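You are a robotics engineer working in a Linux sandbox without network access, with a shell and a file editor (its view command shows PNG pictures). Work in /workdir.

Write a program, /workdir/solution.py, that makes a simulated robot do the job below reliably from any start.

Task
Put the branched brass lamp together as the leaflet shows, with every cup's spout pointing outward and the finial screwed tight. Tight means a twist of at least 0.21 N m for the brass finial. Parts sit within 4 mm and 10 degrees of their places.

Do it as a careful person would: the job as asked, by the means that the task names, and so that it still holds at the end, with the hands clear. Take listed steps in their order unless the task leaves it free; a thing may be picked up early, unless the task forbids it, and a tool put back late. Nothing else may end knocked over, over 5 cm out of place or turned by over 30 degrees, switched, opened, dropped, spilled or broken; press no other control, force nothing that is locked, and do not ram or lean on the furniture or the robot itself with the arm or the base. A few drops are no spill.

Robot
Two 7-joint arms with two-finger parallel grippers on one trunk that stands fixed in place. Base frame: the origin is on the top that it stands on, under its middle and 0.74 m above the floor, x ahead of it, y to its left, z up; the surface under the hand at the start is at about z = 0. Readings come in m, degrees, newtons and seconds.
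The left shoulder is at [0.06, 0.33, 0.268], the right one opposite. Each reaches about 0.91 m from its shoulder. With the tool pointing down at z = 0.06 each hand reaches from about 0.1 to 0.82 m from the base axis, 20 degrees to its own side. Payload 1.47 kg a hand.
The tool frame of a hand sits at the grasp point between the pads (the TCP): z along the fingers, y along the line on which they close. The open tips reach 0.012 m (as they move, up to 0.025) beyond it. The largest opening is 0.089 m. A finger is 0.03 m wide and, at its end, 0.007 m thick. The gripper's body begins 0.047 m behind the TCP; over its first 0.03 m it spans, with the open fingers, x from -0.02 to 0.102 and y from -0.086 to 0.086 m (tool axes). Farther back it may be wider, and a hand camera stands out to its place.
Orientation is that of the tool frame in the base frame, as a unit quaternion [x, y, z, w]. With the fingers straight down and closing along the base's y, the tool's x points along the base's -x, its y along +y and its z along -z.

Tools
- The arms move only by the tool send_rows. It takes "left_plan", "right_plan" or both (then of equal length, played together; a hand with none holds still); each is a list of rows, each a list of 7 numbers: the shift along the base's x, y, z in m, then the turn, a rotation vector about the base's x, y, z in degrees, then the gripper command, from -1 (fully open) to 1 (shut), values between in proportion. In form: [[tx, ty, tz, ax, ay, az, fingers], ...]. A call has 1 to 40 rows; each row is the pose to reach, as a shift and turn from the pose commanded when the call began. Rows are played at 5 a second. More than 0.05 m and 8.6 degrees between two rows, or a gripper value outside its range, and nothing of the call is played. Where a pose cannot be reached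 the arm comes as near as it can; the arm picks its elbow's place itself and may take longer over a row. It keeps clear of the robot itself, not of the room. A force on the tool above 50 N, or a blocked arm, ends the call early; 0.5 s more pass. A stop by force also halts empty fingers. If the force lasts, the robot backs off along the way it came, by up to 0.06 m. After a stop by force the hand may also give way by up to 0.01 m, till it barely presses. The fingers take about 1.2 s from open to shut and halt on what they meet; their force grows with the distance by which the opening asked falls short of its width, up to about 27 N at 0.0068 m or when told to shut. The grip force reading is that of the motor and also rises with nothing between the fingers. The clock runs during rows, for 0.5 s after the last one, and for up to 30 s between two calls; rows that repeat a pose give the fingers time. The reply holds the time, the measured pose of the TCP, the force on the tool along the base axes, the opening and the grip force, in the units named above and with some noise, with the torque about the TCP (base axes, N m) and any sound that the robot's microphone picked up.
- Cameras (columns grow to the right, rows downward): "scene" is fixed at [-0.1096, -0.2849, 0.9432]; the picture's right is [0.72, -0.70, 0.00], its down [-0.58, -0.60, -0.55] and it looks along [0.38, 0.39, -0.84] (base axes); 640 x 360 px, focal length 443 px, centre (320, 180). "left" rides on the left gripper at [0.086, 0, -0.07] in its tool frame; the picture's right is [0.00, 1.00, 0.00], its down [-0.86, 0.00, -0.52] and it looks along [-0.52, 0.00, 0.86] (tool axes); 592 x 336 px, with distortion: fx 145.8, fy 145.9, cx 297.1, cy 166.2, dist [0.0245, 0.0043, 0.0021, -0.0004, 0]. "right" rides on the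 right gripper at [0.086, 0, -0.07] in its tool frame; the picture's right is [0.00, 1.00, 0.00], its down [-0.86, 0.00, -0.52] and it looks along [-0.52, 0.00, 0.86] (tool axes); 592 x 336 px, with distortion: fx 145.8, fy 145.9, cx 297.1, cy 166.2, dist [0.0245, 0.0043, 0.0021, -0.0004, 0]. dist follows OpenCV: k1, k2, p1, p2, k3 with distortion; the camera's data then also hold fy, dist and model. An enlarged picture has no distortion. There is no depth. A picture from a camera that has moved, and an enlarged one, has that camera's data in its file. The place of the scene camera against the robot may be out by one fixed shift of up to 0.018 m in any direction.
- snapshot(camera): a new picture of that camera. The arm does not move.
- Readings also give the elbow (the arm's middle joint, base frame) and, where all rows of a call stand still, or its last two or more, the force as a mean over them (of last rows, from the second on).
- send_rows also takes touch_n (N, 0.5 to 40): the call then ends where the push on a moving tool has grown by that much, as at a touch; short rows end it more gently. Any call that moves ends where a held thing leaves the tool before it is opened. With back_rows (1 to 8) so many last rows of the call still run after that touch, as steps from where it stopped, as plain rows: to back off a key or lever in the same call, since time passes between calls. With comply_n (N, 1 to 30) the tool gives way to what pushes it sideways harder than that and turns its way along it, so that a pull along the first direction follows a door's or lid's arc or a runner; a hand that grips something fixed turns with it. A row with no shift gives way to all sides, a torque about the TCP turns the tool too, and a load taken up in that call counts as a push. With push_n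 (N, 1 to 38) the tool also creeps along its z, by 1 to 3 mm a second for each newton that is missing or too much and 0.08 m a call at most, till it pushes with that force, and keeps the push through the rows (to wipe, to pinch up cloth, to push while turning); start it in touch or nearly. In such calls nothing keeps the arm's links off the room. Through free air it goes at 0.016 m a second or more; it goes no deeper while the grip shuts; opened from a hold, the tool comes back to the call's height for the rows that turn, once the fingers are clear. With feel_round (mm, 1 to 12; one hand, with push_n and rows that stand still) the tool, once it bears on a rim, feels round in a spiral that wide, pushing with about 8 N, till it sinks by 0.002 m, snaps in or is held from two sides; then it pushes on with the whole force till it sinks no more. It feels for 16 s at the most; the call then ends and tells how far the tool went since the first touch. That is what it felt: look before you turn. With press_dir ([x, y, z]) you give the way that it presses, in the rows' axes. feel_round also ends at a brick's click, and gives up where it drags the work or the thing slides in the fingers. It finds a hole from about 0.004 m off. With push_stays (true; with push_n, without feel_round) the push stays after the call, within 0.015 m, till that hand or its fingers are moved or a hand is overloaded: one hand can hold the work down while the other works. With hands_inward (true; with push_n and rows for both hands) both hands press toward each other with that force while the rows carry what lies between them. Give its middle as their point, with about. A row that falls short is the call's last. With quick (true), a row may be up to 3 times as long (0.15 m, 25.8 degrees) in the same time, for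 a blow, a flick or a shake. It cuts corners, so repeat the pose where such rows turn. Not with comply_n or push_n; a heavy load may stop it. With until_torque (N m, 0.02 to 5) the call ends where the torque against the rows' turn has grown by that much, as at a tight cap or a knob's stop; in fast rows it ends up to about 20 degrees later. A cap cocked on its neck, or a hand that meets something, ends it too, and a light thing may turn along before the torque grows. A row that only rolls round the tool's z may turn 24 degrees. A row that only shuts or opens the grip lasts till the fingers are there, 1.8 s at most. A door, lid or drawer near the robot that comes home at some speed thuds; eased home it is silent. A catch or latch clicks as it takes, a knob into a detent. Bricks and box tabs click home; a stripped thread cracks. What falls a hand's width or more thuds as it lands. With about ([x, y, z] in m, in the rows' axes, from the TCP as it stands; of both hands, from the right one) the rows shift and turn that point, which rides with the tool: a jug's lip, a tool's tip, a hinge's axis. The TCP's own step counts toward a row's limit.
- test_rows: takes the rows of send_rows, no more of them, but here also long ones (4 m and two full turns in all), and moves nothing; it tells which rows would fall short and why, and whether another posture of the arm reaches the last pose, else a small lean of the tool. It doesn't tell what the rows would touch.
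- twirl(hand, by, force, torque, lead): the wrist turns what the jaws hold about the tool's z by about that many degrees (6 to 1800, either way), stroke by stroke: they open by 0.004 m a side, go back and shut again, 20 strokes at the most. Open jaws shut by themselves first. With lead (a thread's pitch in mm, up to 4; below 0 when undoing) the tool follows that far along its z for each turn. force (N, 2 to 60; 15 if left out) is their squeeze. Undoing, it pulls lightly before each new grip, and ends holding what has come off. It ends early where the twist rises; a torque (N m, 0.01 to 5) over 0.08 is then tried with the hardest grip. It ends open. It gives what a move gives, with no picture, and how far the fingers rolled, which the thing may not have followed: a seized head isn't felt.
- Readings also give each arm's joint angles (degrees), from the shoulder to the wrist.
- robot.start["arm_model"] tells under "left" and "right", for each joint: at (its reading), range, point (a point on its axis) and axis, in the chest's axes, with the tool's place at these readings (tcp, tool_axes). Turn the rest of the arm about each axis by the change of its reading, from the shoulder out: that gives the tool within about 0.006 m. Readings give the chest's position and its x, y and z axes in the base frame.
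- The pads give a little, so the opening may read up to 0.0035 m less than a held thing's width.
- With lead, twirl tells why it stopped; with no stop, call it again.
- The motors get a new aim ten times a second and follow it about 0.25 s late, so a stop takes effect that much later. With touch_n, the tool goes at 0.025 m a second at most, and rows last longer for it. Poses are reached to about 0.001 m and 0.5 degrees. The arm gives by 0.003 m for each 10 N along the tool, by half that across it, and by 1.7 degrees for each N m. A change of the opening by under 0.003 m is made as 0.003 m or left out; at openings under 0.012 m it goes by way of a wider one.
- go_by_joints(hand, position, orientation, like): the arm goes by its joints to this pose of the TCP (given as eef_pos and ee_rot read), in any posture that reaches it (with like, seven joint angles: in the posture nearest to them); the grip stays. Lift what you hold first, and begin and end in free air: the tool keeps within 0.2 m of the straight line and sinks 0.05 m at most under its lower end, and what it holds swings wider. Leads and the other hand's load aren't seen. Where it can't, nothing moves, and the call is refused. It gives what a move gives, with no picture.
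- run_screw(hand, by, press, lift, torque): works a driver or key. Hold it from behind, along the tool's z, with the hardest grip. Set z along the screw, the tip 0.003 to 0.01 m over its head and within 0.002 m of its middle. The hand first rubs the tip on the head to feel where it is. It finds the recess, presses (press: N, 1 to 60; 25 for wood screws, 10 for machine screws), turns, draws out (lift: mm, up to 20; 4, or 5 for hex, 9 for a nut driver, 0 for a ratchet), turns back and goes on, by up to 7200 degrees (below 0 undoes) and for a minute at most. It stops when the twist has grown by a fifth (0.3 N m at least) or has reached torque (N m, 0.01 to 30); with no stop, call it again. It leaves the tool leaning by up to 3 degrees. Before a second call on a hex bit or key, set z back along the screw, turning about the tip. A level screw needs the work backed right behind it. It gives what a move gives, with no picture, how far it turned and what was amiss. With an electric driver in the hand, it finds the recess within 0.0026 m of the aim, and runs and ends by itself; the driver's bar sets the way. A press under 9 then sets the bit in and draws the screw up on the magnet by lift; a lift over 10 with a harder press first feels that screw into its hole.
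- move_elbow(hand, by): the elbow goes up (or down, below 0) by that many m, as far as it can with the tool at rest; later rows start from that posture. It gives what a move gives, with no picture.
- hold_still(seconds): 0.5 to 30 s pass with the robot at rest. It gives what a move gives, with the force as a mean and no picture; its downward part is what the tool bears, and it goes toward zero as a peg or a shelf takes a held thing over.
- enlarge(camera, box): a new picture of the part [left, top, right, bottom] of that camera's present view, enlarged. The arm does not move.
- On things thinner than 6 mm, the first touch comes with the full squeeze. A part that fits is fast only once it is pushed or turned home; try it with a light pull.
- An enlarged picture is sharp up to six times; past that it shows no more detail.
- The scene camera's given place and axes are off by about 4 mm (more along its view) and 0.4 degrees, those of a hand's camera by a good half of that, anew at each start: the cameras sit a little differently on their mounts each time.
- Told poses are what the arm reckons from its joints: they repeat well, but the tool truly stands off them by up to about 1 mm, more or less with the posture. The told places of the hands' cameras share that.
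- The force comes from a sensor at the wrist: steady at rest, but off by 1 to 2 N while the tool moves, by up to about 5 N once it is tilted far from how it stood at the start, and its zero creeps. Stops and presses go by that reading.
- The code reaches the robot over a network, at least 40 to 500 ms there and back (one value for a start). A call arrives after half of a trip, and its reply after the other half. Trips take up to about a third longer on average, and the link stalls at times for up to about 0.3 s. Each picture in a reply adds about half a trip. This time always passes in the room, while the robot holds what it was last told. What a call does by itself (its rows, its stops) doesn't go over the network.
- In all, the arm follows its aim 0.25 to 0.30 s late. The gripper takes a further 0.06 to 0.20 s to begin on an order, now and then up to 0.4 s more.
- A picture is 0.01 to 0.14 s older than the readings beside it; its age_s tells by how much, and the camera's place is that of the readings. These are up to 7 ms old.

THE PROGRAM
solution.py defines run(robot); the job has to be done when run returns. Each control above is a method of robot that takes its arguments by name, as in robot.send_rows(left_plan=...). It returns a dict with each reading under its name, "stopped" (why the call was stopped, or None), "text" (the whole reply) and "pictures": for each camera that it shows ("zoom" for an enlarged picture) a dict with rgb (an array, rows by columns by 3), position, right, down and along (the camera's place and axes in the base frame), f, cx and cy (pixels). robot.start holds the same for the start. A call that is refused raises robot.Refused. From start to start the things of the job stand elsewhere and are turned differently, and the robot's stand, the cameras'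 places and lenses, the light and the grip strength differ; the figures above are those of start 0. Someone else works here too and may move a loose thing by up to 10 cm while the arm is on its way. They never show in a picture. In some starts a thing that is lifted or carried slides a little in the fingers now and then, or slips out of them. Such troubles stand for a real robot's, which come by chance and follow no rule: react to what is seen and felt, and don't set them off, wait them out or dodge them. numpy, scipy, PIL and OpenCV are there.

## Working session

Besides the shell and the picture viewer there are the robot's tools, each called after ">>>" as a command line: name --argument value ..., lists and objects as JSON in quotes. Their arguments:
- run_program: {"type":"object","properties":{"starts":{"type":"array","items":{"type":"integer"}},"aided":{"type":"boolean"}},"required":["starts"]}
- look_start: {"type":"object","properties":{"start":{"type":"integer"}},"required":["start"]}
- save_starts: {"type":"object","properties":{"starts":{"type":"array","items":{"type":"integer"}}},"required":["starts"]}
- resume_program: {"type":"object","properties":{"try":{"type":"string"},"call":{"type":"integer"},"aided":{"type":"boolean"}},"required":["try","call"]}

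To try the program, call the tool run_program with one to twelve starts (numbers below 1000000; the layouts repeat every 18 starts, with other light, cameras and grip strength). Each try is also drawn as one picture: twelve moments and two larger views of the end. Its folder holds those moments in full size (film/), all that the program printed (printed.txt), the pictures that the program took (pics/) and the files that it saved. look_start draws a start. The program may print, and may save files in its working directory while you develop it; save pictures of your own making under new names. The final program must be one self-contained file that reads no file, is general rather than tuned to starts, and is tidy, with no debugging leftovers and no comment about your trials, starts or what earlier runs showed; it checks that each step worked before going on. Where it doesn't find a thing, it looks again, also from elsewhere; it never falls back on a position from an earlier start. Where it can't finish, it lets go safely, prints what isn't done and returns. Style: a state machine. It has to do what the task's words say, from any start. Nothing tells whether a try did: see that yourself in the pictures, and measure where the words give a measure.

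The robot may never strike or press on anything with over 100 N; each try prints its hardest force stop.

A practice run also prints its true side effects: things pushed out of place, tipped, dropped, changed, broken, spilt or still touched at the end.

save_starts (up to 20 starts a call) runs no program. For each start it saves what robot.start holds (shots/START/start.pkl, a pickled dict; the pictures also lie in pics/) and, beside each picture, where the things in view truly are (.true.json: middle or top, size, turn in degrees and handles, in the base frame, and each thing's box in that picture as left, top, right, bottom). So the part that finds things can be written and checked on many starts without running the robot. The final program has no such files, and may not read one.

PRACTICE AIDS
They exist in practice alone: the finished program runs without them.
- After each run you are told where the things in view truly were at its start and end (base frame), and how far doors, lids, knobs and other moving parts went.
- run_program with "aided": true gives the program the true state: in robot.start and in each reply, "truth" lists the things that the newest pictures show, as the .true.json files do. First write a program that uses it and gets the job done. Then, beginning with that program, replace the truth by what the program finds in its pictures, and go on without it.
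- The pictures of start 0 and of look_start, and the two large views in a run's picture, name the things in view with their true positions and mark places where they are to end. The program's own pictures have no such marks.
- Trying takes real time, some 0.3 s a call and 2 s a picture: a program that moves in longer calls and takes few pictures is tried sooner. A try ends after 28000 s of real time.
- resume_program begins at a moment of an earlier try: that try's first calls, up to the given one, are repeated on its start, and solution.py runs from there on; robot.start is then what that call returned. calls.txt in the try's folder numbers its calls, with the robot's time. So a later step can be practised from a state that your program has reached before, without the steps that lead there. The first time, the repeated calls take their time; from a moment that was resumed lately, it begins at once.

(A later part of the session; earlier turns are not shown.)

```bash
cd /workdir; cat src/40*.py src/45*.py
```

```text
# ---------------------------------------------------------------- pictures

def stitch(tiles):
    """One picture, its focal length and its centre from enlargements taken at one place."""
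    f = float(tiles[0]['f'])
    centres = [np.array([tile['cx'], tile['cy']], float) - 0.5 for tile in tiles]
    if len(tiles) == 1:
        return np.asarray(tiles[0]['rgb']), f, centres[0]
    scales = [f / tile['f'] for tile in tiles]
    low = np.min([-k * c for k, c in zip(scales, centres)], 0)
    high = np.max([k * (PICTURE - 2 - c) for k, c in zip(scales, centres)], 0)
    size = tuple((high - low).astype(int).tolist())
    total, weights = 0, 0
    for tile, k, c in zip(tiles, scales, centres):
        warp = np.c_[k * np.eye(2), -k * c - low]
        rgb = np.asarray(tile['rgb'], np.float32)
        inward = cv2.distanceTransform(np.pad(np.ones(rgb.shape[:2], np.uint8), 1), cv2.DIST_L1, 3)[1:-1, 1:-1]
        weight = cv2.warpAffine(inward, warp, size)[..., None] + 1e-4
        total = total + weight * cv2.warpAffine(rgb, warp, size, borderMode=cv2.BORDER_REPLICATE)
        weights = weights + weight
    return np.round(total / weights).astype(np.uint8), f, -low


class View:
    """An undistorted picture with the pose of its camera (x right, y down, z along)."""

    def __init__(self, rgb, f, centre, tool, mount, opening):
        self.rgb, self.f, self.centre = rgb, f, centre
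        self.tool, self.camera = tool, tool * mount
        self.fingers = [(fingers(opening), tool)]
        self.load = []
        self.size = np.array(self.rgb.shape[1::-1])
        smooth = cv2.GaussianBlur(self.rgb.astype(np.float32), (0, 0), 0.9)
        self.tone = np.log(smooth + 14)

    def project(self, points):
        q = (np.asarray(points) - self.camera.p) @ self.camera.R
        depth = np.maximum(q[..., 2], 1e-3)
        return self.f * q[..., :2] / depth[..., None] + self.centre, depth

    def inside(self, pixels, margin=0):
        return np.all((pixels >= margin) & (pixels <= self.size - 1 - margin), axis=-1)

    def ray(self, pixels):
        q = (np.asarray(pixels, float) - self.centre) / self.f
        return unit(np.concatenate([q, np.ones_like(q[..., :1])], -1) @ self.camera.R.T)

    def on_level(self, pixels, z):
        ray = self.ray(pixels)
        return self.camera.p + ray * ((z - self.camera.p[2]) / ray[..., 2:])

    def likeness(self, colour, known):
        """How much each pixel looks like brass or like a blue tray; far below 0 on the hand and on known shapes."""
        yellow = self.tone @ np.array([0.6, 0.4, -1], np.float32)
        yellow -= np.median(yellow[(yellow > -0.1) & (yellow < 0.4)])
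        result = np.clip((yellow - 0.15) / 0.22 if colour == 'brass' else (-yellow - 0.2) / 0.2, 0, 1)
        result = cv2.morphologyEx(result, cv2.MORPH_CLOSE, np.ones((7, 7), np.uint8))
        covered = np.zeros(result.shape, np.uint8)
        for shape, pose in [*self.fingers, *self.load, *known]:
            corners = pose(shape.points)[shape.faces]
            pixels, depth = self.project(corners[self.faces_front(shape, pose)])
            for face in np.round(pixels[depth.min(1) > 0.02]).astype(np.int32):
                cv2.fillConvexPoly(covered, face, 1)
        return np.where(cv2.dilate(covered, np.ones((5, 5), np.uint8)), np.float32(-100), result)

    def faces_front(self, shape, pose):
        eye = pose.inv()(self.camera.p)
        return np.einsum('ij,ij->i', shape.normals, eye - shape.points[shape.faces[:, 0]]) > 0

    def flattened(self, image, corner, cell, size):
        """An image of this view, laid on a level grid; far below 0 outside it."""
        lens = np.array([[self.f, 0, self.centre[0]], [0, self.f, self.centre[1]], [0, 0, 1]])
        warp = lens @ self.camera.R.T @ np.c_[cell * EY, cell * EX, corner - self.camera.p]
        return cv2.warpPerspective(image, warp, (int(size[1]), int(size[0])), borderValue=-100,
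                                   flags=cv2.INTER_LINEAR | cv2.WARP_INVERSE_MAP)

    def hidden(self, points, shape, pose, slack=0.0012):
        """Which points have the shape between them and the camera."""
        pixels, depth = self.project(points)
        result = np.zeros(len(pixels), bool)
        flat, far = self.project(pose(shape.points))
        if far.min() > depth.max() or np.any(flat.min(0) > pixels.max(0)) or np.any(flat.max(0) < pixels.min(0)):
            return result
        faces = shape.faces[self.faces_front(shape, pose)]
        flat, far = flat[faces], far[faces]
        keep = far.min(1) > 0.002
        flat, far = flat[keep], far[keep]
        low, high = flat.min(1), flat.max(1)
        i, t = np.nonzero((pixels[:, None, 0] >= low[:, 0]) & (pixels[:, None, 0] <= high[:, 0])
                          & (pixels[:, None, 1] >= low[:, 1]) & (pixels[:, None, 1] <= high[:, 1]))
        d = flat[t] - pixels[i, None]
        e = np.roll(d, -1, axis=1)
        share = np.roll(d[..., 0] * e[..., 1] - d[..., 1] * e[..., 0], -1, axis=1)
        total = share.sum(1, keepdims=True)
        share = share / np.where(np.abs(total) < 1e-9, np.inf, total)
        covered = (share.min(1) > 1e-6) & ((share / far[t]).sum(1) * (depth[i] - slack) > 1)
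        result[i[covered]] = True
        return result


class Edges:
    """The edges that a shape at a pose should show in a view, and the true ones near each."""

    CHOICES = 6

    def __init__(self, view, shape, pose, reach, others=(), count=260):
        eye = pose.inv()(view.camera.p)
        self.scale = view.f / max(view.project(pose(shape.middle))[1], 0.03)
        spacing = max(3.0 / self.scale, 12 * shape.radius / count)
        edge, share, rim = shape.outline(eye, spacing)
        ends = pose(shape.points[shape.edges[edge]])
        points = ends[:, 0] + share[:, None] * (ends[:, 1] - ends[:, 0])
        pixels, depth = view.project(points)
        along = unit(view.project(points + 1e-4 * unit(ends[:, 1] - ends[:, 0]))[0] - pixels)
        normal = np.c_[along[:, 1], -along[:, 0]]
        outward = view.project(points + 1e-4 * shape.flanks[edge].sum(1) @ pose.R.T)[0] - pixels
        normal *= np.where(np.einsum('ij,ij->i', normal, outward) < 0, -1, 1)[:, None]
        keep = np.flatnonzero(view.inside(pixels, 4) & (depth > 0.02))
        for other, place in [(shape, pose), *others, *view.fingers, *view.load]:
            if len(keep):
                keep = keep[~view.hidden(points[keep], other, place)]
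        self.view, self.edge, self.share, self.rim = view, edge[keep], share[keep], rim[keep]
        self.points, self.pixels, self.normal = points[keep], pixels[keep], normal[keep]
        q = (self.pixels - view.centre) / view.f
        self.pull = (np.c_[self.normal, -np.einsum('ij,ij->i', self.normal, q)]
                     @ view.camera.R.T) * (view.f / depth[keep])[:, None]
        self.offset = np.zeros((len(keep), self.CHOICES))
        self.strength = np.zeros((len(keep), self.CHOICES))
        if len(keep):
            self.search(int(np.clip(reach * self.scale, 5, 70)))

    def search(self, reach):
        steps = np.arange(-reach - 2, reach + 3)
        along = np.c_[-self.normal[:, 1], self.normal[:, 0]]
        line = self.pixels[:, None] + steps[:, None] * self.normal[:, None]
        tone = 0
        for side in (-2, 0, 2):
            at = (line + side * along[:, None]).astype(np.float32)
            tone = tone + cv2.remap(self.view.tone, at, None, cv2.INTER_LINEAR,
                                    borderMode=cv2.BORDER_REPLICATE) / 3
        slope = (tone[:, 2:] - tone[:, :-2]) / 2
        grey = slope.mean(2)
        change = np.sqrt(grey ** 2 + 3 * ((slope - grey[..., None]) ** 2).mean(2))
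        before, here, after = change[:, :-2], change[:, 1:-1], change[:, 2:]
        peak = np.where((here >= before) & (here > after), np.maximum(here - 0.012, 0), 0)
        exact = steps[2:-2] + np.clip(0.5 * (before - after) / np.minimum(before - 2 * here + after, -1e-9), -1, 1)
        best = np.argsort(-peak, axis=1)[:, :self.CHOICES]
        self.offset = np.take_along_axis(exact, best, 1)
        peak = np.take_along_axis(peak, best, 1)
        self.strength = peak / (peak + 0.035)


class Fit:
    """The result of fitting a shape: its pose, the share of its edges that were found and how many should show."""

    def __init__(self, pose, found, count):
        self.pose, self.found, self.count = pose, found, count


def best_fit(fits):
    return max(fits, key=lambda result: result.count * (result.found - 0.45))


def spread(shift, degrees, axes=np.eye(3)):
    """How far a guessed pose may be off: a matrix that takes unit noise to a shift and a turn."""
    result = np.zeros((6, 6))
    result[:3, :3] = axes * np.maximum(np.broadcast_to(shift, 3), 1e-6)
    result[3:, 3:] = axes * np.radians(np.maximum(np.broadcast_to(degrees, 3), 1e-3))
    return result


def fit(views, shape, guess, doubt, others=(), tries=40, slack=0.0):
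    """Move a shape from a guessed pose, within the doubt about it, until its edges match the views.

    others are shapes with poses that may hide it; slack is how far the views may disagree.
    """
    pivot = guess(shape.middle)
    reach = 2.5 * (np.linalg.norm(doubt[:3], 2) + 0.5 * shape.radius * np.linalg.norm(doubt[3:], 2) + slack)
    rng = np.random.default_rng(1)
    size = 6 + 2 * len(views) * (slack > 0)
    state, pose = np.zeros(size), guess
    for stage in range(3):
        sets = [Edges(view, shape, pose, reach, others) for view in views]
        count = sum(len(s.points) for s in sets)
        if count < 12:
            return Fit(guess, 0.0, count)
        about = pivot + doubt[:3] @ state[:6]
        J = np.vstack([np.c_[s.pull, np.cross(s.points - about, s.pull)] for s in sets]) @ doubt
        if slack:
            J = np.c_[J, block_diag(*[slack * s.scale * s.normal for s in sets])]
        offset = np.vstack([s.offset for s in sets]) - (J[:, 6:] @ state[6:])[:, None]
        strength = np.vstack([s.strength for s in sets])
        widest = max(reach * max(s.scale for s in sets) / 4, 1.5)
        starts = np.zeros((tries if stage == 0 else max(tries // 4, 1), size))
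        starts[1:, :6] = rng.normal(size=(len(starts) - 1, 6))
        if stage:
            starts[1:] *= np.minimum(1, widest / np.maximum(np.sqrt((J ** 2).mean(0)), 1e-6))
        for width in np.geomspace(min(widest, 12), 1.0, 14):
            miss = offset - (starts @ J.T)[..., None]
            weight = strength * np.exp(-0.5 * (miss / width) ** 2)
            weight /= weight.sum(2, keepdims=True) + 0.15
            trust = 0.25 / width ** 2
            normal = trust * (J.T * weight.sum(2)[:, None]) @ J + np.eye(size)
            force = trust * (weight * miss).sum(2) @ J - (state + starts)
            starts += np.linalg.solve(normal, force[..., None])[..., 0]
        miss = offset - (starts @ J.T)[..., None]
        match = (strength * np.exp(-0.5 * (miss / 1.3) ** 2)).max(2)
        best = np.argmax(match.sum(1) - ((state + starts) ** 2).sum(1))
        state = state + starts[best]
        step = doubt @ state[:6]
        pose = guess.turned(Rotation.from_rotvec(step[3:]).as_matrix(), pivot).shifted(step[:3])
        reach = max(reach / 3, 0.0012 + 2 * slack)
    return Fit(pose, float((match[best] > 0.2).mean()), count)


# ---------------------------------------------------------------- finding things

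CELL = 0.0025


def spins(kind):
    """The turns about its z at which a part is looked for."""
    return np.arange(0, 360 / kind.symmetry, 30 if kind is CUP else 18) if kind.symmetry else [0]


def resting(kind, fallen):
    """The rotations in which a part is looked for: as it is laid out, or as it may lie after a fall."""
    if kind is ARM:
        rolls = (-135, 135, 180) if fallen else (0, -25, 25, -65, 65, -92, 92)
        return [turn(UP, yaw) @ turn(EX, roll) @ turn(EY, 5 * (abs(roll) < 45))
                for yaw in range(0, 360, 10) for roll in rolls]
    if not fallen or kind is FOOT:
        return [turn(UP, spin) for spin in spins(kind)]
    upside_down = [turn(UP, spin) @ turn(EX, 180) for spin in spins(kind) if kind not in (RING, BEAD, FINIAL)]
    lean = {CUP: 60, FINIAL: 100}.get(kind, 90)
    lying = [turn(UP, yaw) @ turn(EY, lean) @ turn(UP, spin) for yaw in range(0, 360, 20)
             for spin in (spins(kind)[1::2] if kind is CUP else [0]) if kind is not DISH]
    return upside_down + lying


def pattern(kind, R):
    """Points just under the top of a part that rests so, and points just beside it, which tell it from others."""
    rng = np.random.default_rng(0)
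    points = kind.cloud[kind.cloud[:, 2] < 0.07] @ R.T
    plan = np.zeros((200, 200), np.uint8)
    plan[tuple(np.round(points[:, :2] / MM).astype(int).T + 100)] = 1
    plan = cv2.morphologyEx(plan, cv2.MORPH_CLOSE, np.ones((7, 7), np.uint8))
    within, apart = (cv2.distanceTransform(side, cv2.DIST_L2, 3) for side in (plan, 1 - plan))
    tree, lowest = cKDTree(points[:, :2]), points[:, 2].min()
    heights = lowest + 0.88 * (points[:, 2] - lowest)
    probes = []
    for zone in (within > 2, (apart > 3.5) & (apart < 6)):
        places = (rng.permutation(np.argwhere(zone))[:44] - 100) * MM
        probes.append(np.c_[places, heights[tree.query(places, 5)[1]].max(1)])
    return R, *probes, lowest


@lru_cache(maxsize=None)
def patterns(kind, fallen):
    return [pattern(kind, R) for R in resting(kind, fallen)]


class Hull:
    """The space over the table in cells, each rated by how much of a colour all views show there."""

    def __init__(self, views, colour, low, high, known=()):
        self.low = np.array(low, float)
        size = ((np.array(high) - low) / CELL).astype(int) + 1
        least, total, seen = np.ones(size, np.float32), np.zeros(size, np.float32), np.zeros(size, np.float32)
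        for view in views:
            shade = view.likeness(colour, [thing.body for thing in known])
            layers = np.dstack([view.flattened(shade, self.low + k * CELL * UP, CELL, size[:2])
                                for k in range(size[2])])
            shown = layers >= 0
            least = np.where(shown, np.minimum(least, layers), least)
            total += layers * shown
            seen += shown
        self.rating = (0.7 * least + 0.3 * total / np.maximum(seen, 1)) * (seen >= 2)

    def at(self, points):
        cells = np.round((points - self.low) / CELL).astype(int)
        return self.rating[tuple(np.moveaxis(np.clip(cells, 0, np.array(self.rating.shape) - 1), -1, 0))]

    def clear(self, thing):
        """Forget the cells over and under a thing."""
        points = thing.points
        cells = np.round((points[points[:, 2] < 0.08] - self.low)[:, :2] / CELL).astype(int)
        cells = cells[np.all((cells >= 0) & (cells < self.rating.shape[:2]), axis=1)]
        plan = np.zeros(self.rating.shape[:2], np.uint8)
        plan[tuple(cells.T)] = 1
        self.rating[cv2.dilate(plan, np.ones((3, 3), np.uint8)) > 0] = 0

    def guesses(self, kind, fallen):
        """Rated poses at which a part would fill the cells."""
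        filled = self.low + CELL * np.argwhere(self.rating > 0.45)
        for R, inner, outer, lowest in patterns(kind, fallen):
            places = filled - inner[0]
            lift = places[:, 2] + lowest
            places = places[(lift > -0.002) & (lift < (0.028 if fallen or kind is ARM else 0.006))]
            for few in (inner[1:4], inner[4:12]):
                places = places[self.at(places[:, None] + few).mean(1) > 0.5]
            scores = self.at(places[:, None] + inner).mean(1) - 0.7 * self.at(places[:, None] + outer).mean(1)
            while len(scores) and scores.max() > 0.5:
                best = places[scores.argmax()]
                yield scores.max(), Thing(kind, Pose(best, R))
                scores = np.where(np.linalg.norm(level(places - best), axis=1) < 0.02, 0, scores)


def showing(views, thing, most=3):
    """The views that show a thing best."""
    good = [view for view in views if view.inside(view.project(thing.middle)[0], 25)]
    return sorted(good, key=lambda view: np.linalg.norm(view.camera.p - thing.middle))[:most]


def confirm(views, hull, thing, known, fallen):
    """Fit a guessed part to the views; returns how well it then matches them, from 0 to 1."""
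    kind = thing.kind
    doubt = spread(0.002, [0.5, 0.5, 8 * bool(kind.symmetry)])
    if fallen or kind is ARM:
        doubt = spread([0.002, 0.002, 0.004], [8, 8, 5])
    others = [other.body for other in known] + [(HOLDER.shape, thing.pose)] * (kind is CUP and not fallen)
    result = fit(showing(views, thing), kind.shape, thing.pose, doubt, others, tries=16, slack=0.001)
    thing.pose = result.pose
    _, inner, outer, lowest = pattern(kind, thing.pose.R)
    if thing.pose.p[2] + lowest < -0.005:
        return 0.0
    filled, spilt = hull.at(thing.pose.p + inner).mean(), hull.at(thing.pose.p + outer).mean()
    return float(result.found * min(1, filled + 0.25) - 0.2 * spilt)


def pick_out(views, hull, wanted, known, fallen, least):
    """The wanted parts in a hull that match the views at least so well."""
    found = []
    guesses = sorted((g for kind in dict.fromkeys(wanted) for g in hull.guesses(kind, fallen)), key=lambda g: -g[0])
    while guesses:
        top, first = guesses[0]
        near = [g for g in guesses if np.linalg.norm(level(g[1].middle - first.middle)) < 0.012]
        guesses = [g for g in guesses if g not in near]
        trials = []
        for score, thing in near:
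            if score > top - 0.25 and [t.kind for _, t in trials].count(thing.kind) < {CUP: 9, ARM: 6}.get(thing.kind, 4):
                trials.append((confirm(views, hull, thing, known + found, fallen), thing))
        merit, thing = max(trials, key=lambda trial: trial[0])
        TRACE('find', top, [(round(m, 2), t.kind.name) for m, t in trials], thing)
        if merit > least:
            found.append(thing)
            hull.clear(thing)
            guesses = [g for g in guesses if g[1].kind in lacking(wanted, found)
                       and hull.at(g[1].points[::7]).mean() > 0.3]
    return found


def lacking(kinds, things):
    """What is left of a list of kinds when each thing takes its own away."""
    left = list(kinds)
    for thing in things:
        if thing.kind in left:
            left.remove(thing.kind)
    return left


def find_parts(zones, wanted, known):
    """Brass parts of the wanted kinds besides the known things; a zone is views and the box that they show."""
    found = []
    for kinds, fallen, least in [(set(wanted) - {ARM}, False, 0.8), ({ARM}, False, 0.8), (wanted, False, 0.68),
                                 (wanted, True, 0.72)]:
        for views, low, high in zones:
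            left = [kind for kind in lacking(wanted, found) if kind in kinds]
            if left:
                hull = Hull(views, 'brass', low, high, known + found)
                found += pick_out(views, hull, left, known + found, fallen, least)
    return found


def find_trays(views, low, high):
    hull = Hull(views, 'blue', [*low[:2], 0.008], [*high[:2], 0.009])
    blue = cv2.morphologyEx((hull.rating[..., 0] > 0.5).astype(np.uint8), cv2.MORPH_OPEN, np.ones((2, 2), np.uint8))
    trays = []
    for contour in cv2.findContours(blue, cv2.RETR_EXTERNAL, cv2.CHAIN_APPROX_SIMPLE)[0]:
        centre, size, degrees = cv2.minAreaRect(np.ascontiguousarray(contour[..., ::-1]))
        if min(size) * CELL > 0.2:
            guess = Pose(level(hull.low) + CELL * np.r_[centre, 0], turn(UP, (degrees + 45) % 90 - 45))
            fits = [fit(showing(views, Thing(kind, guess)), kind.shape, guess, spread([0.003, 0.003, 0], [0, 0, 1]),
                        slack=0.0008) for kind in TRAYS]
            best = int(np.argmax([result.found for result in fits]))
            trays.append(Thing(TRAYS[best], fits[best].pose))
    return trays


def find_leaflet(views):
    """The leaflet's stand, by the contrast along the lower edge and the sides of its white face."""
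    slope = unit([149, 0, 258])
    edge = [(y * EY, slope) for y in np.linspace(-0.2, 0.2, 12)]
    edge += [(side * 0.21 * EY + d * slope, -side * EY) for side in (-1, 1) for d in np.linspace(0.01, 0.13, 7)]
    probes = np.array([[p + 0.004 * inward, p - 0.004 * inward] for p, inward in edge]) + 0.003 * UP
    places = np.stack(np.meshgrid(np.arange(0.36, 0.66, 0.004), np.arange(-0.2, 0.25, 0.005), 0), -1).reshape(-1, 3)
    trials = []
    for yaw in range(-14, 15, 2):
        points = places[:, None, None] + probes @ turn(UP, yaw).T
        score = np.zeros(len(places))
        for view in views:
            pixels = view.project(points)[0]
            tone = cv2.remap(view.tone[..., 2].copy(), pixels.reshape(len(places), -1, 2).astype(np.float32), None,
                             cv2.INTER_LINEAR).reshape(len(places), -1, 2)
            score += (np.clip(tone[..., 0] - tone[..., 1], -0.2, 0.2) * view.inside(pixels, 20).all(2)).sum(1)
        trials.append((score.max(), Pose(places[score.argmax()], turn(UP, yaw))))
    return Thing(LEAFLET, max(trials, key=lambda trial: trial[0])[1])
```

```bash
cd /workdir; cat src/50*.py src/60*.py
```

```text
# ---------------------------------------------------------------- kinematics

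class Chain:
    """The joints of one robot arm. All methods work on many postures at once."""

    EASY = np.array([0, -20, 0, 120, 0, 80, 0.0])
    CARE = np.array([0.6, 0.3, 1, 0.1, 0.5, 0.1, 0])

    def __init__(self, model, chest):
        self.zero = np.array(model['at'], float)
        self.low, self.high = np.array(model['range'], float).T + [[4], [-4]]
        self.point = chest(model['point'])
        self.axis = unit(np.array(model['axis']) @ chest.R.T)
        self.tool = chest * Pose(model['tcp'], square(np.transpose(model['tool_axes'])))
        self.skew = np.cross(np.eye(3), self.axis[:, None])

    def forward(self, joints):
        """Tool positions and rotations, and each joint's point and axis."""
        a = np.radians(np.atleast_2d(joints) - self.zero)[..., None, None]
        steps = np.eye(3) + np.sin(a) * self.skew + (1 - np.cos(a)) * (self.skew @ self.skew)
        R, shift = np.tile(np.eye(3), (len(a), 1, 1)), 0
        points, axes = [], []
        for i in range(7):
            points.append(R @ self.point[i] + shift)
            axes.append(R @ self.axis[i])
            R = R @ steps[:, i]
            shift = points[i] - R @ self.point[i]
        return R @ self.tool.p + shift, R @ self.tool.R, np.stack(points, 1), np.stack(axes, 1)

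    def solve(self, poses, start=None):
        """Joint angles for the poses, from start or else in an easy posture, and whether each pose is reached."""
        goal = np.array([pose.p for pose in poses])
        axes_wanted = np.array([pose.R for pose in poses])
        away = goal - 0.2 * axes_wanted[:, :, 2] - self.point[0]
        liked = np.tile(self.EASY, (len(poses), 1))
        liked[:, 0] = np.degrees(np.arctan2(away[:, 1], away[:, 0])) * self.axis[0, 2]
        joints = liked.copy() if start is None else np.array(start, float)
        rounds = 24 if start is None else 10
        for k in range(rounds + 1):
            p, R, points, axes = self.forward(joints)
            miss = np.c_[goal - p, 0.3 * Rotation.from_matrix(axes_wanted @ R.swapaxes(1, 2)).as_rotvec()]
            if k == rounds:
                break
            J = np.concatenate([np.cross(axes, p[:, None] - points), 0.3 * axes], 2).swapaxes(1, 2)
            drift = 0.3 * self.CARE * np.radians(liked - joints) * (start is None and k < rounds - 5)
            rest = miss - np.einsum('ijk,ik->ij', J, drift)
            step = drift + np.einsum('ikj,ik->ij', J, np.linalg.solve(J @ J.swapaxes(1, 2) + 1e-4 * np.eye(6),
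                                                                    rest[..., None])[..., 0])
            step[:, :6] /= np.maximum(1, np.abs(step[:, :6]).max(1, keepdims=True) / 0.4)
            joints += np.degrees(step)
            joints[:, :6] = np.clip(joints[:, :6], self.low[:6], self.high[:6])
            if start is None:
                joints[:, 6] = wrap(joints[:, 6])
        return joints, (np.linalg.norm(miss, axis=1) < 0.001) & (np.abs(joints[:, 6]) < self.high[6] - 4)


# ---------------------------------------------------------------- the robot

WIDEST = 0.089
JAW_ROOM = 0.011
PICTURE = np.array([592, 336])


class Trouble(Exception):
    """A step did not work out."""


def facing(azimuth, tilt=0.0):
    """Tool axes pointing down, the camera toward an azimuth; a positive tilt lowers the camera."""
    return turn(UP, azimuth) @ turn(EY, tilt) @ np.diag([1.0, -1, -1])


def between(start, goal, count):
    """Poses along the straight way to a goal."""
    spin = Rotation.from_matrix(goal.R @ start.R.T).as_rotvec()
    return [Pose(start.p + t * (goal.p - start.p), Rotation.from_rotvec(t * spin).as_matrix() @ start.R)
            for t in np.arange(1, count + 1) / count]


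class Link:
    """Calls the robot and keeps its newest readings."""

    def __init__(self, robot):
        self.robot = robot
        self.readings = dict(robot.start)

    def __call__(self, control, **arguments):
        try:
            reply = getattr(self.robot, control)(**arguments)
        except self.robot.Refused as refusal:
            raise Trouble(f'{control} was refused: {refusal}') from None
        self.readings.update(reply)
        return reply


class Hand:
    """One arm with its gripper and camera."""

    def __init__(self, link, name):
        self.link, self.name = link, name
        self.side = 1 if name == 'left' else -1
        start = link.readings
        chest = Pose(start['chest position'], square(np.transpose(start['chest axes'])))
        self.chain = Chain(start['arm_model'][name], chest)
        self.optics = start['pictures'][name]
        self.mount = MOUNT
        self.bias = np.zeros(3)
        self.opening = WIDEST
        self.held = None
        self.hold = None
        self.grasp = None
        self.failed = []

    def read(self, what):
        return np.array(self.link.readings[f'{self.name}_{what}'], float)

    @property
    def pose(self):
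        return Pose(self.read('eef_pos') + self.bias, Rotation.from_quat(self.read('ee_rot')).as_matrix())

    @property
    def joints(self):
        return self.read('joint angles')

    @property
    def width(self):
        return float(self.read('width'))

    @property
    def empty(self):
        return self.width < 0.003

    def rows(self, poses, start):
        jaws = float(np.clip(1 - 2 * self.opening / WIDEST, -1, 1))
        return {f'{self.name}_plan': [
            [*(pose.p - start.p).tolist(),
             *Rotation.from_matrix(pose.R @ start.R.T).as_rotvec(degrees=True).tolist(), jaws] for pose in poses]}

    def order(self, control, **arguments):
        """Give an order that moves the hand; returns why the robot stopped, if it did."""
        stopped = self.link(control, **arguments)['stopped']
        if self.held and (self.empty or 'left the tool' in (stopped or '')):
            raise Trouble(f'the {self.held.kind.name} slipped')
        return stopped

    def follow(self, poses, **options):
        start = self.pose
        for k in range(0, len(poses), 40):
            stopped = self.order('send_rows', **self.rows(poses[k:k + 40], start), **options)
            if stopped:
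                return stopped
            start = poses[k:k + 40][-1]
        return None

    def line(self, goal, step):
        start = self.pose
        return between(start, goal, int(max(np.linalg.norm(goal.p - start.p) / step, start.degrees_to(goal) / 8)) + 1)

    def approach(self, goal, step=0.03):
        """Go straight toward a pose through free air; returns whether the arm could reach it."""
        stopped = self.follow(self.line(goal, step) + [goal])
        if stopped:
            raise Trouble(f'the {self.name} arm was stopped: {stopped}')
        return np.linalg.norm(self.pose.p - goal.p) < 0.01

    def glide(self, goal, step=0.03):
        if not self.approach(goal, step):
            raise Trouble(f'the {self.name} hand fell short of its goal')

    def feel(self, goal, newtons, step=0.005):
        """Go straight toward a pose until something keeps pushing back; returns how far short the hand is."""
        way, short = unit(goal.p - self.pose.p), np.linalg.norm(goal.p - self.pose.p)
        for _ in range(5):
            stopped = self.follow(self.line(goal, step) + [goal], touch_n=newtons)
            before, short = short, float((goal.p - self.pose.p) @ way)
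            if not stopped or short < 0.0005 or before - short < 0.001:
                break
        return short

    def swing_to(self, joints):
        """Go to a posture by the joints, in pieces short enough to keep to the expected way."""
        start = self.joints
        count = int(np.abs(joints - start)[:6].max() / 50) + 1
        for piece in np.linspace(start, joints, count + 1)[1:]:
            p, R = self.chain.forward(piece)[:2]
            stopped = self.order('go_by_joints', hand=self.name, position=p[0].tolist(), like=piece.tolist(),
                                 orientation=Rotation.from_matrix(R[0]).as_quat().tolist())
            if stopped:
                raise Trouble(f'the {self.name} arm was stopped: {stopped}')

    def twirl(self, degrees, torque):
        """Turn what is between the fingers along its thread; returns whether the torque was reached, and the turn."""
        reply = self.link('twirl', hand=self.name, by=degrees, force=20, torque=torque,
                          lead=float(np.copysign(THREAD_PITCH, degrees)))
        self.opening = self.width
        return 'rose to the torque' in (reply['stopped'] or ''), abs(reply.get('fingers rolled', 0))

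    def set_jaws(self, opening):
        self.opening = min(opening, WIDEST)
        self.follow([self.pose])

    def release(self):
        """Open the fingers clear of what they hold."""
        self.held = None
        self.set_jaws(self.hold.width + JAW_ROOM)

    def calibrate(self):
        """Find where the camera sits on the hand, from how it sees the fingers."""
        view = self.look(self.pose(corners((-0.018, 0.018), (-0.06, 0.06), (-0.03, 0.015))))
        view.fingers = []
        doubt = spread([0.003, 0.003, 0.005], [0.1, 0.1, 0.3], view.camera.R)
        result = fit([view], fingers(self.width), view.tool, doubt, tries=100)
        if result.found > 0.45:
            self.mount = result.pose.inv() * view.camera
        return result.found > 0.45

    def match(self, view, guess, slide, degrees):
        """Fit the held part to a view; it may have slid and turned only as the pads allow."""
        across, along, view.load = view.tool.R[:, 1], guess.R @ self.hold.axes[:, 2], []
        axes = square(np.c_[np.cross(across, along), across, along])
        return fit([view], self.held.kind.shape, guess,
                   spread([slide, 0.0005, slide], [degrees / 4, degrees, degrees], axes))

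    def regard(self, view):
        """Measure from a view how the held part lies in the fingers, however it has slid or swivelled."""
        part, kind = view.tool * self.grasp, self.held.kind
        slid = [part.shifted(-slide * UP) for slide in (-0.004, 0, 0.004, 0.008, 0.012)]
        swivelled = [guess.turned(turn(view.tool.R[:, 1], lean) @ turn(part.R[:, 2], spin), guess(self.hold.point))
                     for guess in slid[1::2] for lean in (0, -20, 20, -45, 45)
                     for spin in {ARM: (0, -20, 20, -40, 40), CUP: spins(CUP)}.get(kind, [0])]
        result = self.match(view, part, 0.001, 1.5)
        for guesses, good in [(slid, 0.88), (swivelled, 0.72)]:
            if result.found < good:
                rough = best_fit(self.match(view, guess, 0.003, 6) for guess in guesses)
                result = best_fit([result, self.match(view, rough.pose, 0.002, 3)])
        TRACE('regard', self, view, result)
        if result.found < 0.65:
            raise Trouble(f'the {kind.name} is not seen in the fingers')
        self.grasp = view.tool.inv() * result.pose
        view.load = [(kind.shape, result.pose)]

    def find_load(self):
        """Look widely round the fingers for the held part; returns whether it is seen."""
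        try:
            self.regard(self.look(self.pose(corners((-0.06, 0.06), (-0.1, 0.1), (-0.02, 0.09))), 2.5))
        except Trouble:
            return False
        return True

    @property
    def load(self):
        """The pose of the held part."""
        return self.pose * self.grasp

    def bringing(self, pose):
        """The tool pose that brings the held part to a pose."""
        return pose * self.grasp.inv()

    def balls(self, joints):
        """The middles of balls that cover the arm from its elbow on, for each posture."""
        points = self.chain.forward(joints)[2]
        forearm = [points[:, 3] + t * (points[:, 4] - points[:, 3]) for t in np.linspace(0, 1, 7)]
        return np.stack(forearm + [points[:, 6]], 1)

    def look(self, points, least=2.0):
        """A picture of the points, enlarged at least so many times and pieced together if need be."""
        q = (self.pose * MOUNT).inv()(points)
        middle = np.array([self.optics['cx'], self.optics['cy']])
        pixels = np.clip(self.optics['f'] * q[:, :2] / np.maximum(q[:, 2:], 0.02) + middle, 0, PICTURE)
        low, high = pixels.min(0), pixels.max(0)
        overlap = 5
        counts = np.maximum(np.ceil((high - low - overlap) / (PICTURE / least - overlap)), 1).astype(int)
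        size = PICTURE * max((((high - low - overlap) / counts + overlap) / PICTURE).max(), 1 / 6)
        span = np.minimum(counts * (size - overlap) + overlap, PICTURE)
        corner = np.clip((low + high - span) / 2, 0, PICTURE - span)
        tiles = []
        for place in np.ndindex(*counts):
            at = corner + (span - size) * place / np.maximum(counts - 1, 1)
            box = np.clip([at, at + size], 0, PICTURE).ravel().tolist()
            tiles.append(self.link('enlarge', camera=self.name, box=box)['pictures']['zoom'])
        told = Pose(tiles[0]['position'], square(np.transpose([tiles[0][k] for k in ('right', 'down', 'along')])))
        tool = told * MOUNT.inv()
        self.bias = tool.p - self.read('eef_pos')
        view = View(*stitch(tiles), tool, self.mount, self.width)
        if self.held:
            view.load = [(self.held.kind.shape, tool * self.grasp)]
        return view
```

```bash
cd /workdir; cat src/65*.py src/70*.py src/75*.py
```

```text
# ---------------------------------------------------------------- planning

FAR = 0.03
LINK_RADIUS = 0.068


def box_gaps(points, boxes):
    """How far the nearest of the points is from each box, up to FAR; below 0 inside."""
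    points = points[np.all((points > boxes[..., 0].min(0) - FAR) & (points < boxes[..., 1].max(0) + FAR), axis=1)]
    beyond = [np.abs(points[:, k] - boxes[:, k].mean(1)[:, None]) - np.diff(boxes[:, k]) / 2 for k in range(3)]
    return np.maximum(np.maximum(beyond[0], beyond[1]), beyond[2]).min(1, initial=FAR)


def way_up(pose):
    """Upward, as far as that lies in the plane of the finger pads."""
    return unit(UP - pose.R[:, 1] * pose.R[2, 1])


class Space:
    """What stands in the way of a hand and its arm."""

    def __init__(self, hand, things, floor, other):
        points = np.vstack([thing.points for thing in things])
        self.points = points[points[:, 2] > TRAY_FLOOR + 0.002]
        self.tree = cKDTree(self.points)
        self.hand, self.floor = hand, floor
        self.other = cKDTree(other)

    def hand_gaps(self, pose, width, shifts=np.zeros((1, 3))):
        """The room round the fingers and round the rest of the hand, for each shift of a pose."""
        boxes = hand_boxes(width)
        lowest = pose.p[2] + (boxes * pose.R[2, :, None]).min(2).sum(1) - self.floor(pose.p)
        local = (self.points[np.abs(self.points[:, 1] - pose.p[1]) < 0.21] - pose.p) @ pose.R
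        for shift in shifts:
            gaps = np.minimum(box_gaps(local - shift @ pose.R, boxes), lowest + shift[2])
            yield gaps[:4].min(), gaps[4:].min()

    def arm_gap(self, joints):
        balls = self.hand.balls(joints).reshape(-1, 3)
        things = self.tree.query(balls, distance_upper_bound=0.2)[0].min() - LINK_RADIUS
        return min(things, balls[:, 2].min() - LINK_RADIUS, self.other.query(balls)[0].min() - 2.4 * LINK_RADIUS)

    def crowding(self, pose, joints, width, least=0.0012):
        """A price for how tight it is at a pose and on the way up from it; endless where that is blocked."""
        lifts = np.array([0, 0.012, 0.025, 0.045, 0.07, 0.1, 0.14, 0.18])
        shifts = np.outer(np.minimum(lifts, 0.06), way_up(pose)) + np.outer(np.maximum(lifts - 0.06, 0), UP)
        room = np.full(2, FAR)
        for gaps in self.hand_gaps(pose, width, shifts):
            room = np.minimum(room, gaps)
            if room[0] < least or room[1] < least + 0.002:
                return np.inf
        arm = self.arm_gap(joints)
        if arm < 4 * least:
            return np.inf
        return float((np.maximum(1 - np.r_[room, arm] / [0.005, 0.016, 0.04], 0) ** 2) @ [3, 3, 3])

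    def ladder(self, pose, joints, heights):
        """For each height, the pose raised to it or as near to it as the arm can go, with its joint angles."""
        for z in heights:
            raised = Pose([*pose.p[:2], z], pose.R)
            if 0 < z - pose.p[2] < 0.04:
                found, reached = self.hand.chain.solve([raised], [joints])
                if reached[0] and found[0, 3] > 30 and self.arm_gap(found) > 0.005:
                    pose, joints = raised, found[0]
            yield pose, joints

    def passage(self, postures):
        """The least room round the arm, the hand and its load on the way through some postures."""
        path = np.vstack([np.linspace(a, b, int(np.abs(b - a).max() / 3) + 2) for a, b in zip(postures, postures[1:])])
        room = self.arm_gap(path)
        for p, R in zip(*self.hand.chain.forward(path)[:2]):
            room = min(room, *next(self.hand_gaps(Pose(p, R), max(self.hand.width, 0.03))))
            if self.hand.held:
                load = (Pose(p, R) * self.hand.grasp)(self.hand.held.kind.cloud[::5])
                room = min(room, self.tree.query(load, distance_upper_bound=FAR)[0].min())
        return room


class Stance:
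    """A pose of a hand, the joint angles for it and a price for how awkward it is."""

    def __init__(self, pose, joints, price, number):
        self.pose, self.joints, self.price, self.number = pose, joints, price, number
        self.hold = None


def stances(hand, poses, prices=0.0):
    """Stances for those of the poses that point downward and are in reach, the cheapest first."""
    if not poses:
        return []
    p, R = np.array([pose.p for pose in poses]), np.array([pose.R for pose in poses])
    lean = np.degrees(np.arccos(np.clip(-R[:, 2, 2], -1, 1)))
    usable = np.flatnonzero(lean < 58)
    if not len(usable):
        return []
    prices = prices + 0.5 * (lean / 40) ** 2
    for pose in hand.failed:
        prices = prices + 2 * (np.linalg.norm(p - pose.p, axis=1) < 0.03) * ((R * pose.R).sum((1, 2)) > 2.8)
    joints, reached = hand.chain.solve([poses[k] for k in usable])
    prices = prices[usable] + (((joints - [0, 10, 0, 100, 0, 85, 0]) / [130, 95, 80, 65, 110, 72, 175]) ** 4).sum(1)
    return [Stance(poses[usable[k]], joints[k], prices[k], usable[k]) for k in np.argsort(prices)
            if reached[k] and joints[k, 5] > 8]


class Grip:
    """A pose of the tool in the frame of a part. Grips of one family differ only by their spin."""

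    def __init__(self, hold, aside, share, lean, spin):
        R = hold.axes @ facing(spin, lean)
        self.pose = Pose(hold.point + R @ [-aside, 0, share * hold.depth - tip_reach(hold.width)], R)
        self.hold, self.family = hold, (hold, aside, share, lean)
        self.lean = angle(R[:, 2], -UP)
        self.price = hold.spins[spin] + 40 * abs(aside) + 1.8 * (1 - share)


@lru_cache(maxsize=None)
def grips(kind):
    """The ways to grip a part; a finial that is gripped from straight above has to lie on the tool's axis."""
    shifts = [(aside, share) for aside in (0, 0.008, -0.008) for share in (1, 0.6)] + [(0.011, 0.45), (-0.011, 0.45)]
    return [Grip(hold, aside, share, lean, spin) for hold in kind.holds for aside, share in shifts
            for lean in range(-180, 180, 10) for spin in hold.spins if not (kind is FINIAL and aside and not lean)]


@lru_cache(maxsize=None)
def only_pads_touch(kind, grip):
    gaps = box_gaps(grip.pose.inv()(kind.cloud), hand_boxes(grip.hold.width))
    return gaps[:4].min() > -0.0008 and gaps[4:].min() > 0.004


def plan_placing(space, hold, grasp, places, lean, bound=np.inf, least=0.0012):
    """The best stance in which a part held so is at one of the places, or None."""
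    best = None
    if angle(grasp.R[:, 2], -UP) <= lean:
        for stance in stances(space.hand, [place * grasp.inv() for place in places]):
            if stance.price >= bound:
                break
            stance.price += space.crowding(stance.pose, stance.joints, hold.width + JAW_ROOM, least)
            if stance.price < bound:
                best, bound = stance, stance.price
    return best


def plan_picking(before, after, thing, places, lean, bound):
    """The best stance in which to take a thing so that it can be put at one of the places, or None."""
    kind, best, tried = thing.kind, None, {}
    choices = [grip for grip in grips(kind) if grip.lean <= lean and places]
    for stance in stances(before.hand, [thing.pose * grip.pose for grip in choices],
                          np.array([grip.price for grip in choices])):
        grip = choices[stance.number]
        key = grip.family if kind.seat else grip
        if stance.price >= bound:
            break
        if (key in tried and tried[key] is None) or not only_pads_touch(kind, grip):
            continue
        stance.price += before.crowding(stance.pose, stance.joints, grip.hold.width + JAW_ROOM)
        if stance.price < bound and key not in tried:
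            tried[key] = plan_placing(after, grip.hold, grip.pose.inv(), places, lean,
                                      bound - stance.price * (not kind.seat))
        if tried.get(key) and stance.price + tried[key].price < bound:
            stance.price += tried[key].price
            stance.hold, best, bound = grip.hold, stance, stance.price
    return best


def open_to_slanted_grip(space, kind, places):
    """Some of the places at which a lying part can be gripped at a slant, from where it can be stood upright."""
    slanted = [grip for grip in grips(kind) if grip.hold is kind.holds[0] and 35 < grip.lean < 55]
    pairs = [(place, grip) for place in places for grip in slanted
             if abs(place.R[2] @ grip.pose.R[:, 1]) < 0.05 and only_pads_touch(kind, grip)]
    good = []
    for stance in stances(space.hand, [place * grip.pose for place, grip in pairs]):
        place, grip = pairs[stance.number]
        if len(good) < 16 and stance.price < 3 and place not in good:
            if space.crowding(stance.pose, stance.joints, grip.hold.width + JAW_ROOM, 0.003) < 3:
                good.append(place)
    return good


# ---------------------------------------------------------------- what is known of the table

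class Table:
    """The things on the table; the foot and the parts that are fitted to it make up the lamp."""

    def __init__(self, shoulders):
        self.things = [Thing(POST, Pose())] + [Thing(PEDESTAL, Pose(level(p))) for p in shoulders]
        self.lamp = []

    def of(self, *kinds):
        return [thing for thing in self.things if thing.kind in kinds]

    def loose(self, *kinds):
        return [thing for thing in self.of(*kinds) if thing not in self.lamp]

    def fitted(self, *kinds):
        return [thing for thing in self.lamp if thing.kind in kinds]

    def forget(self, thing):
        self.things.remove(thing)
        self.lamp = [part for part in self.lamp if part is not thing]

    @property
    def foot(self):
        return self.lamp[0]

    def floor(self, points):
        """The height of the table or of the tray under some points."""
        within = [np.all(np.abs(tray.pose.inv()(points)[..., :2]) < (0.135, 0.145), -1) for tray in self.of(*TRAYS)]
        return TRAY_FLOOR * np.any(within, 0)

    def ground(self, thing):
        """Raise a part that seems to be sunk into the floor."""
        points = thing.points
        thing.pose = thing.pose.shifted((self.floor(points) - points[:, 2]).max(initial=0) * UP)

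    def seats(self, kind):
        """The poses in the lamp that are meant for a kind of part."""
        if kind is ARM:
            return [hub.pose * hole for hub in self.fitted(HUB) for hole in HOLES]
        if kind is CUP:
            return [arm.pose * SOCKET for arm in self.fitted(ARM)]
        return [Pose(level(self.foot.pose.p) + kind.seat * UP)]

    def places(self, kind):
        """The seats that are still open; a part on the rod may be turned in any way."""
        if kind.seat:
            return [Pose(self.seats(kind)[0].p, turn(UP, spin)) for spin in range(0, 360, 15)]
        return [seat for seat in self.seats(kind)
                if all(np.linalg.norm(thing.pose.p - seat.p) > 0.01 for thing in self.fitted(kind))]

    def sits_right(self, kind, pose):
        return any(np.linalg.norm(level(pose.p - seat.p)) < 0.005 and abs(pose.p[2] - seat.p[2]) < 0.003
                   and (pose.tilt if kind.seat else pose.degrees_to(seat)) < 7.5 for seat in self.seats(kind))

    def covered(self, thing):
        """Whether a loose part lies on top of a thing."""
        points = thing.points
        plan = cKDTree(points[:, :2])
        for other in self.loose(*LEAFLET_ORDER):
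            apart, nearest = plan.query(other.points[:, :2])
            over = apart < 0.0015
            if other is not thing and over.sum() > 3 and np.median(other.points[over, 2] - points[nearest[over], 2]) > 0:
                return True
        return False

    def neighbours(self, things):
        """The loose parts that lie close to some things, the closest first."""
        tree = cKDTree(np.vstack([thing.points for thing in things]))
        gaps = {other: tree.query(other.points)[0].min() for other in self.loose(*LEAFLET_ORDER) if other not in things}
        return sorted((other for other in gaps if gaps[other] < 0.04), key=gaps.get)

    def measure(self, views, thing, doubt, tries=40, slack=0.001):
        """Fit a thing to views in which the other things may hide it."""
        others = [other.body for other in self.things if other is not thing and other.kind is not WALL
                  and not (other.kind is FOOT and thing.kind is ROD_TIP)]
        result = fit(views, thing.kind.shape, thing.pose, doubt, others, tries, slack * (len(views) > 1))
        TRACE('measure', thing, views, result)
        return result

    def adjust(self, views, thing, doubt=None):
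        """Correct the pose of a thing from views, if it is found there; returns whether it is."""
        if doubt is None:
            upright = thing.pose.tilt < 3 and thing.kind is not ARM
            doubt = spread([0.003, 0.003, 0.0007], [0.3, 0.3, 3]) if upright else spread([0.003, 0.003, 0.0015], 3)
        result = self.measure(views, thing, doubt)
        if result.found > 0.62:
            thing.pose = result.pose
        return result.found > 0.62

    def refit(self, views, thing):
        """Like adjust, for a thing that may also have rolled or tipped a little."""
        return self.adjust(views, thing) or self.adjust(views, thing, spread([0.004, 0.004, 0.003], 8))

    def move_lamp(self, to):
        shift = level(to - self.foot.pose.p)
        for thing in self.lamp:
            thing.pose = thing.pose.shifted(shift)

    def move_hub(self, pose):
        """Give the hub a new pose; its arms and cups go with it."""
        change = pose * self.fitted(HUB)[0].pose.inv()
        for thing in self.fitted(HUB, ARM, CUP):
            thing.pose = change * thing.pose

    def foot_guesses(self, zones):
        """Where the foot may stand: where it stood, else wherever the views show enough brass."""
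        yield from [foot.pose.p for foot in self.fitted(FOOT)]
        guesses = [guess for views, low, high in zones
                   for guess in Hull(views, 'brass', low, high, self.of(LEAFLET)).guesses(FOOT, False)]
        yield from [thing.pose.p for _, thing in sorted(guesses, key=lambda guess: -guess[0])[:6]]

    def follow_lamp(self, zones, views):
        """Find where the lamp stands and how its hub is turned; returns whether it was found."""
        before = [foot.pose.p for foot in self.fitted(FOOT)]
        for guess in self.foot_guesses(zones):
            if not self.lamp:
                self.lamp = [Thing(FOOT, Pose())]
                self.things.append(self.foot)
            self.move_lamp(guess)
            result = self.measure(showing(views, self.foot), self.foot, spread([0.004, 0.004, 0.002], [0.3, 0.3, 0]))
            if result.found > 0.7:
                self.move_lamp(result.pose.p)
                for hub in self.fitted(HUB):
                    self.follow_hub(views, hub.pose)
                return True
        for place in before:
            self.move_lamp(place)
        return False

    def follow_hub(self, views, start):
        def turn_hub(spin):
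            self.move_hub(Pose(start.p, turn(UP, spin) @ start.R))
            return np.mean([self.measure(showing(views, part), part, spread(0.002, [0.3, 0.3, 2])).found
                            for part in self.fitted(HUB, ARM)])

        if turn_hub(0) < 0.8:
            turn_hub(max(sorted(range(-30, 30, 5), key=abs), key=turn_hub))

    def check_lamp(self, views):
        """Strike off the fitted parts that are gone or askew, and take on those that have fallen into their places."""
        for thing in self.lamp[1:]:
            result = self.measure(showing(views, thing), thing, spread(0.002, [1, 1, 4]))
            askew = thing.kind is CUP and not self.sits_right(CUP, Pose(thing.pose.p, result.pose.R))
            if result.count > 60 and (result.found < 0.45 or askew):
                self.forget(thing)
        for kind in dict.fromkeys(LEAFLET_ORDER):
            for seat in self.places(kind)[:1 if kind.seat else 6]:
                if kind in lacking(LEAFLET_ORDER, self.things):
                    self.look_in_seat(views, kind, seat)
            if kind in lacking(LEAFLET_ORDER, self.lamp):
                break

    def look_in_seat(self, views, kind, seat):
        trials = [Thing(kind, seat * Pose(R=turn(UP, spin))) for spin in ([0] if kind is ARM else spins(kind))]
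        doubt = spread(0.002, [1, 1, 3 if kind is ARM else 8])
        best = best_fit(self.measure(showing(views, trial), trial, doubt) for trial in trials)
        if best.found > 0.75:
            thing = Thing(kind, Pose(seat.p, best.pose.R))
            self.things.append(thing)
            if self.sits_right(kind, thing.pose):
                self.lamp.append(thing)

    def spots(self, space, thing, R):
        """Poses at which a part, turned so or about the vertical from that, has free floor in easy reach."""
        edges = np.vstack([flat.points for flat in self.of(FOOT, *TRAYS)])
        low, high = edges.min(0) - [0.08, 0.18, 0], edges.max(0) + [0.14, 0, 0]
        grid = corners(np.arange(low[0], high[0], 0.01), np.arange(low[1], high[1], 0.01), [0])
        room = cKDTree(level(space.points[space.points[:, 2] < 0.1])).query(grid)[0]
        reach, from_lamp, away = (np.linalg.norm(level(grid - p), axis=1) for p in
                                  (space.hand.chain.point[0], self.foot.pose.p, thing.middle))
        merit = np.minimum(room, 0.08) - 0.3 * np.maximum(np.abs(reach - 0.42) - 0.1, 0) - 0.02 * away
        merit[(room < 0.03) | (from_lamp < 0.18) | (away < 0.03)] = -1
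        centre = level(R @ thing.kind.shape.middle) + (thing.kind.cloud @ R[2]).min() * UP
        poses = []
        while merit.max() > -0.1 and len(poses) < 60:
            spot = grid[merit.argmax()]
            spot = spot + self.floor(spot) * UP
            merit[np.linalg.norm(level(grid - spot), axis=1) < 0.05] = -1
            turned = [Pose(spot - centre, R).turned(turn(UP, spin), spot) for spin in range(0, 360, 30)]
            poses += [pose for pose in turned if space.tree.query(pose(thing.kind.cloud[::5]))[0].min() > 0.02]
        return poses


class Arms:
    """Both hands. One works at a time, while the other waits at its side."""

    def __init__(self, link):
        self.hands = [Hand(link, name) for name in ('left', 'right')]
        self.table = Table([hand.chain.point[0] for hand in self.hands])
        self.rest = {hand: stances(hand, [Pose([0.12, 0.86 * hand.side, 0.38], facing(85 * hand.side))])[0]
                     for hand in self.hands}

    def other(self, hand):
        return self.hands[hand is self.hands[0]]

    def space(self, hand, without=None):
        other = self.other(hand)
        shoulder, balls = other.chain.point[0], other.balls(self.rest[other].joints)[0]
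        things = [thing for thing in self.table.things if thing is not without]
        return Space(hand, things + [Thing(SHOULDER, Pose(level(shoulder)))], self.table.floor,
                     np.vstack([np.linspace(shoulder, balls[0], 5), balls]))

    def route(self, hand, goal, joints, rise):
        """A pose above the hand, postures and a pose above the goal: no higher than is needed for plenty of room."""
        start, space = hand.pose, self.space(hand)
        heights = max(start.p[2], goal.p[2]) + 0.03 * np.arange(-12, 12)
        most, best = 0.002, None
        for z, (top, first), (over, last) in zip(heights, space.ladder(start, hand.joints, heights * rise),
                                                 space.ladder(goal, joints, heights)):
            drawn_in = np.r_[(first[0] + last[0]) / 2, -25, 0, 110, 0, 95, (first[6] + last[6]) / 2]
            for postures in ([last], [drawn_in, last]):
                if heights[12] <= z <= 0.5 and most <= 0.024:
                    room = space.passage([first, *postures])
                    if room > most + 0.001:
                        most, best = room, (top, postures, over)
        if not best:
            raise Trouble(f'there is no free way for the {hand.name} hand')
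        return best

    def travel(self, hand, goal, like=None):
        """Up, across by the joints and down to a pose."""
        joints, reached = hand.chain.solve([goal], None if like is None else [like])
        if not reached[0]:
            raise Trouble(f'the {hand.name} hand cannot reach its goal')
        top, postures, over = self.route(hand, goal, joints[0], True)
        if top.p[2] > hand.pose.p[2] + 0.003 and not hand.approach(top):
            top, postures, over = self.route(hand, goal, joints[0], False)
        for posture in postures:
            hand.swing_to(posture)
        if over.p[2] > goal.p[2] + 0.003:
            hand.glide(goal)

    def park(self, hand):
        if np.abs(hand.joints - self.rest[hand].joints).max() > 10:
            self.travel(hand, self.rest[hand].pose)

    def send(self, hand, goal, like=None):
        self.park(self.other(hand))
        self.travel(hand, goal, like)

    def photograph(self, hand, round_number):
        """A zone: views of a hand's half of the table, from other places and farther out in each round."""
        dx, dy, z, wide = [(0, 0, 0.38, 0.72), (0.06, -0.15, 0.38, 0.8), (0.03, 0.1, 0.42, 0.85)][round_number % 3]
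        box = [(0.02, 0.68), sorted((-0.12 * hand.side, wide * hand.side)), (0, 0.07)]
        views = []
        for x, y in [(0.414, 0.5), (0.214, 0.5), (0.214, 0.14), (0.414, 0.14)]:
            self.send(hand, Pose([x + dx, (y + dy) * hand.side, z], facing(0)))
            views.append(hand.look(corners(*box), 3.3))
        return views, *np.transpose(box)
```

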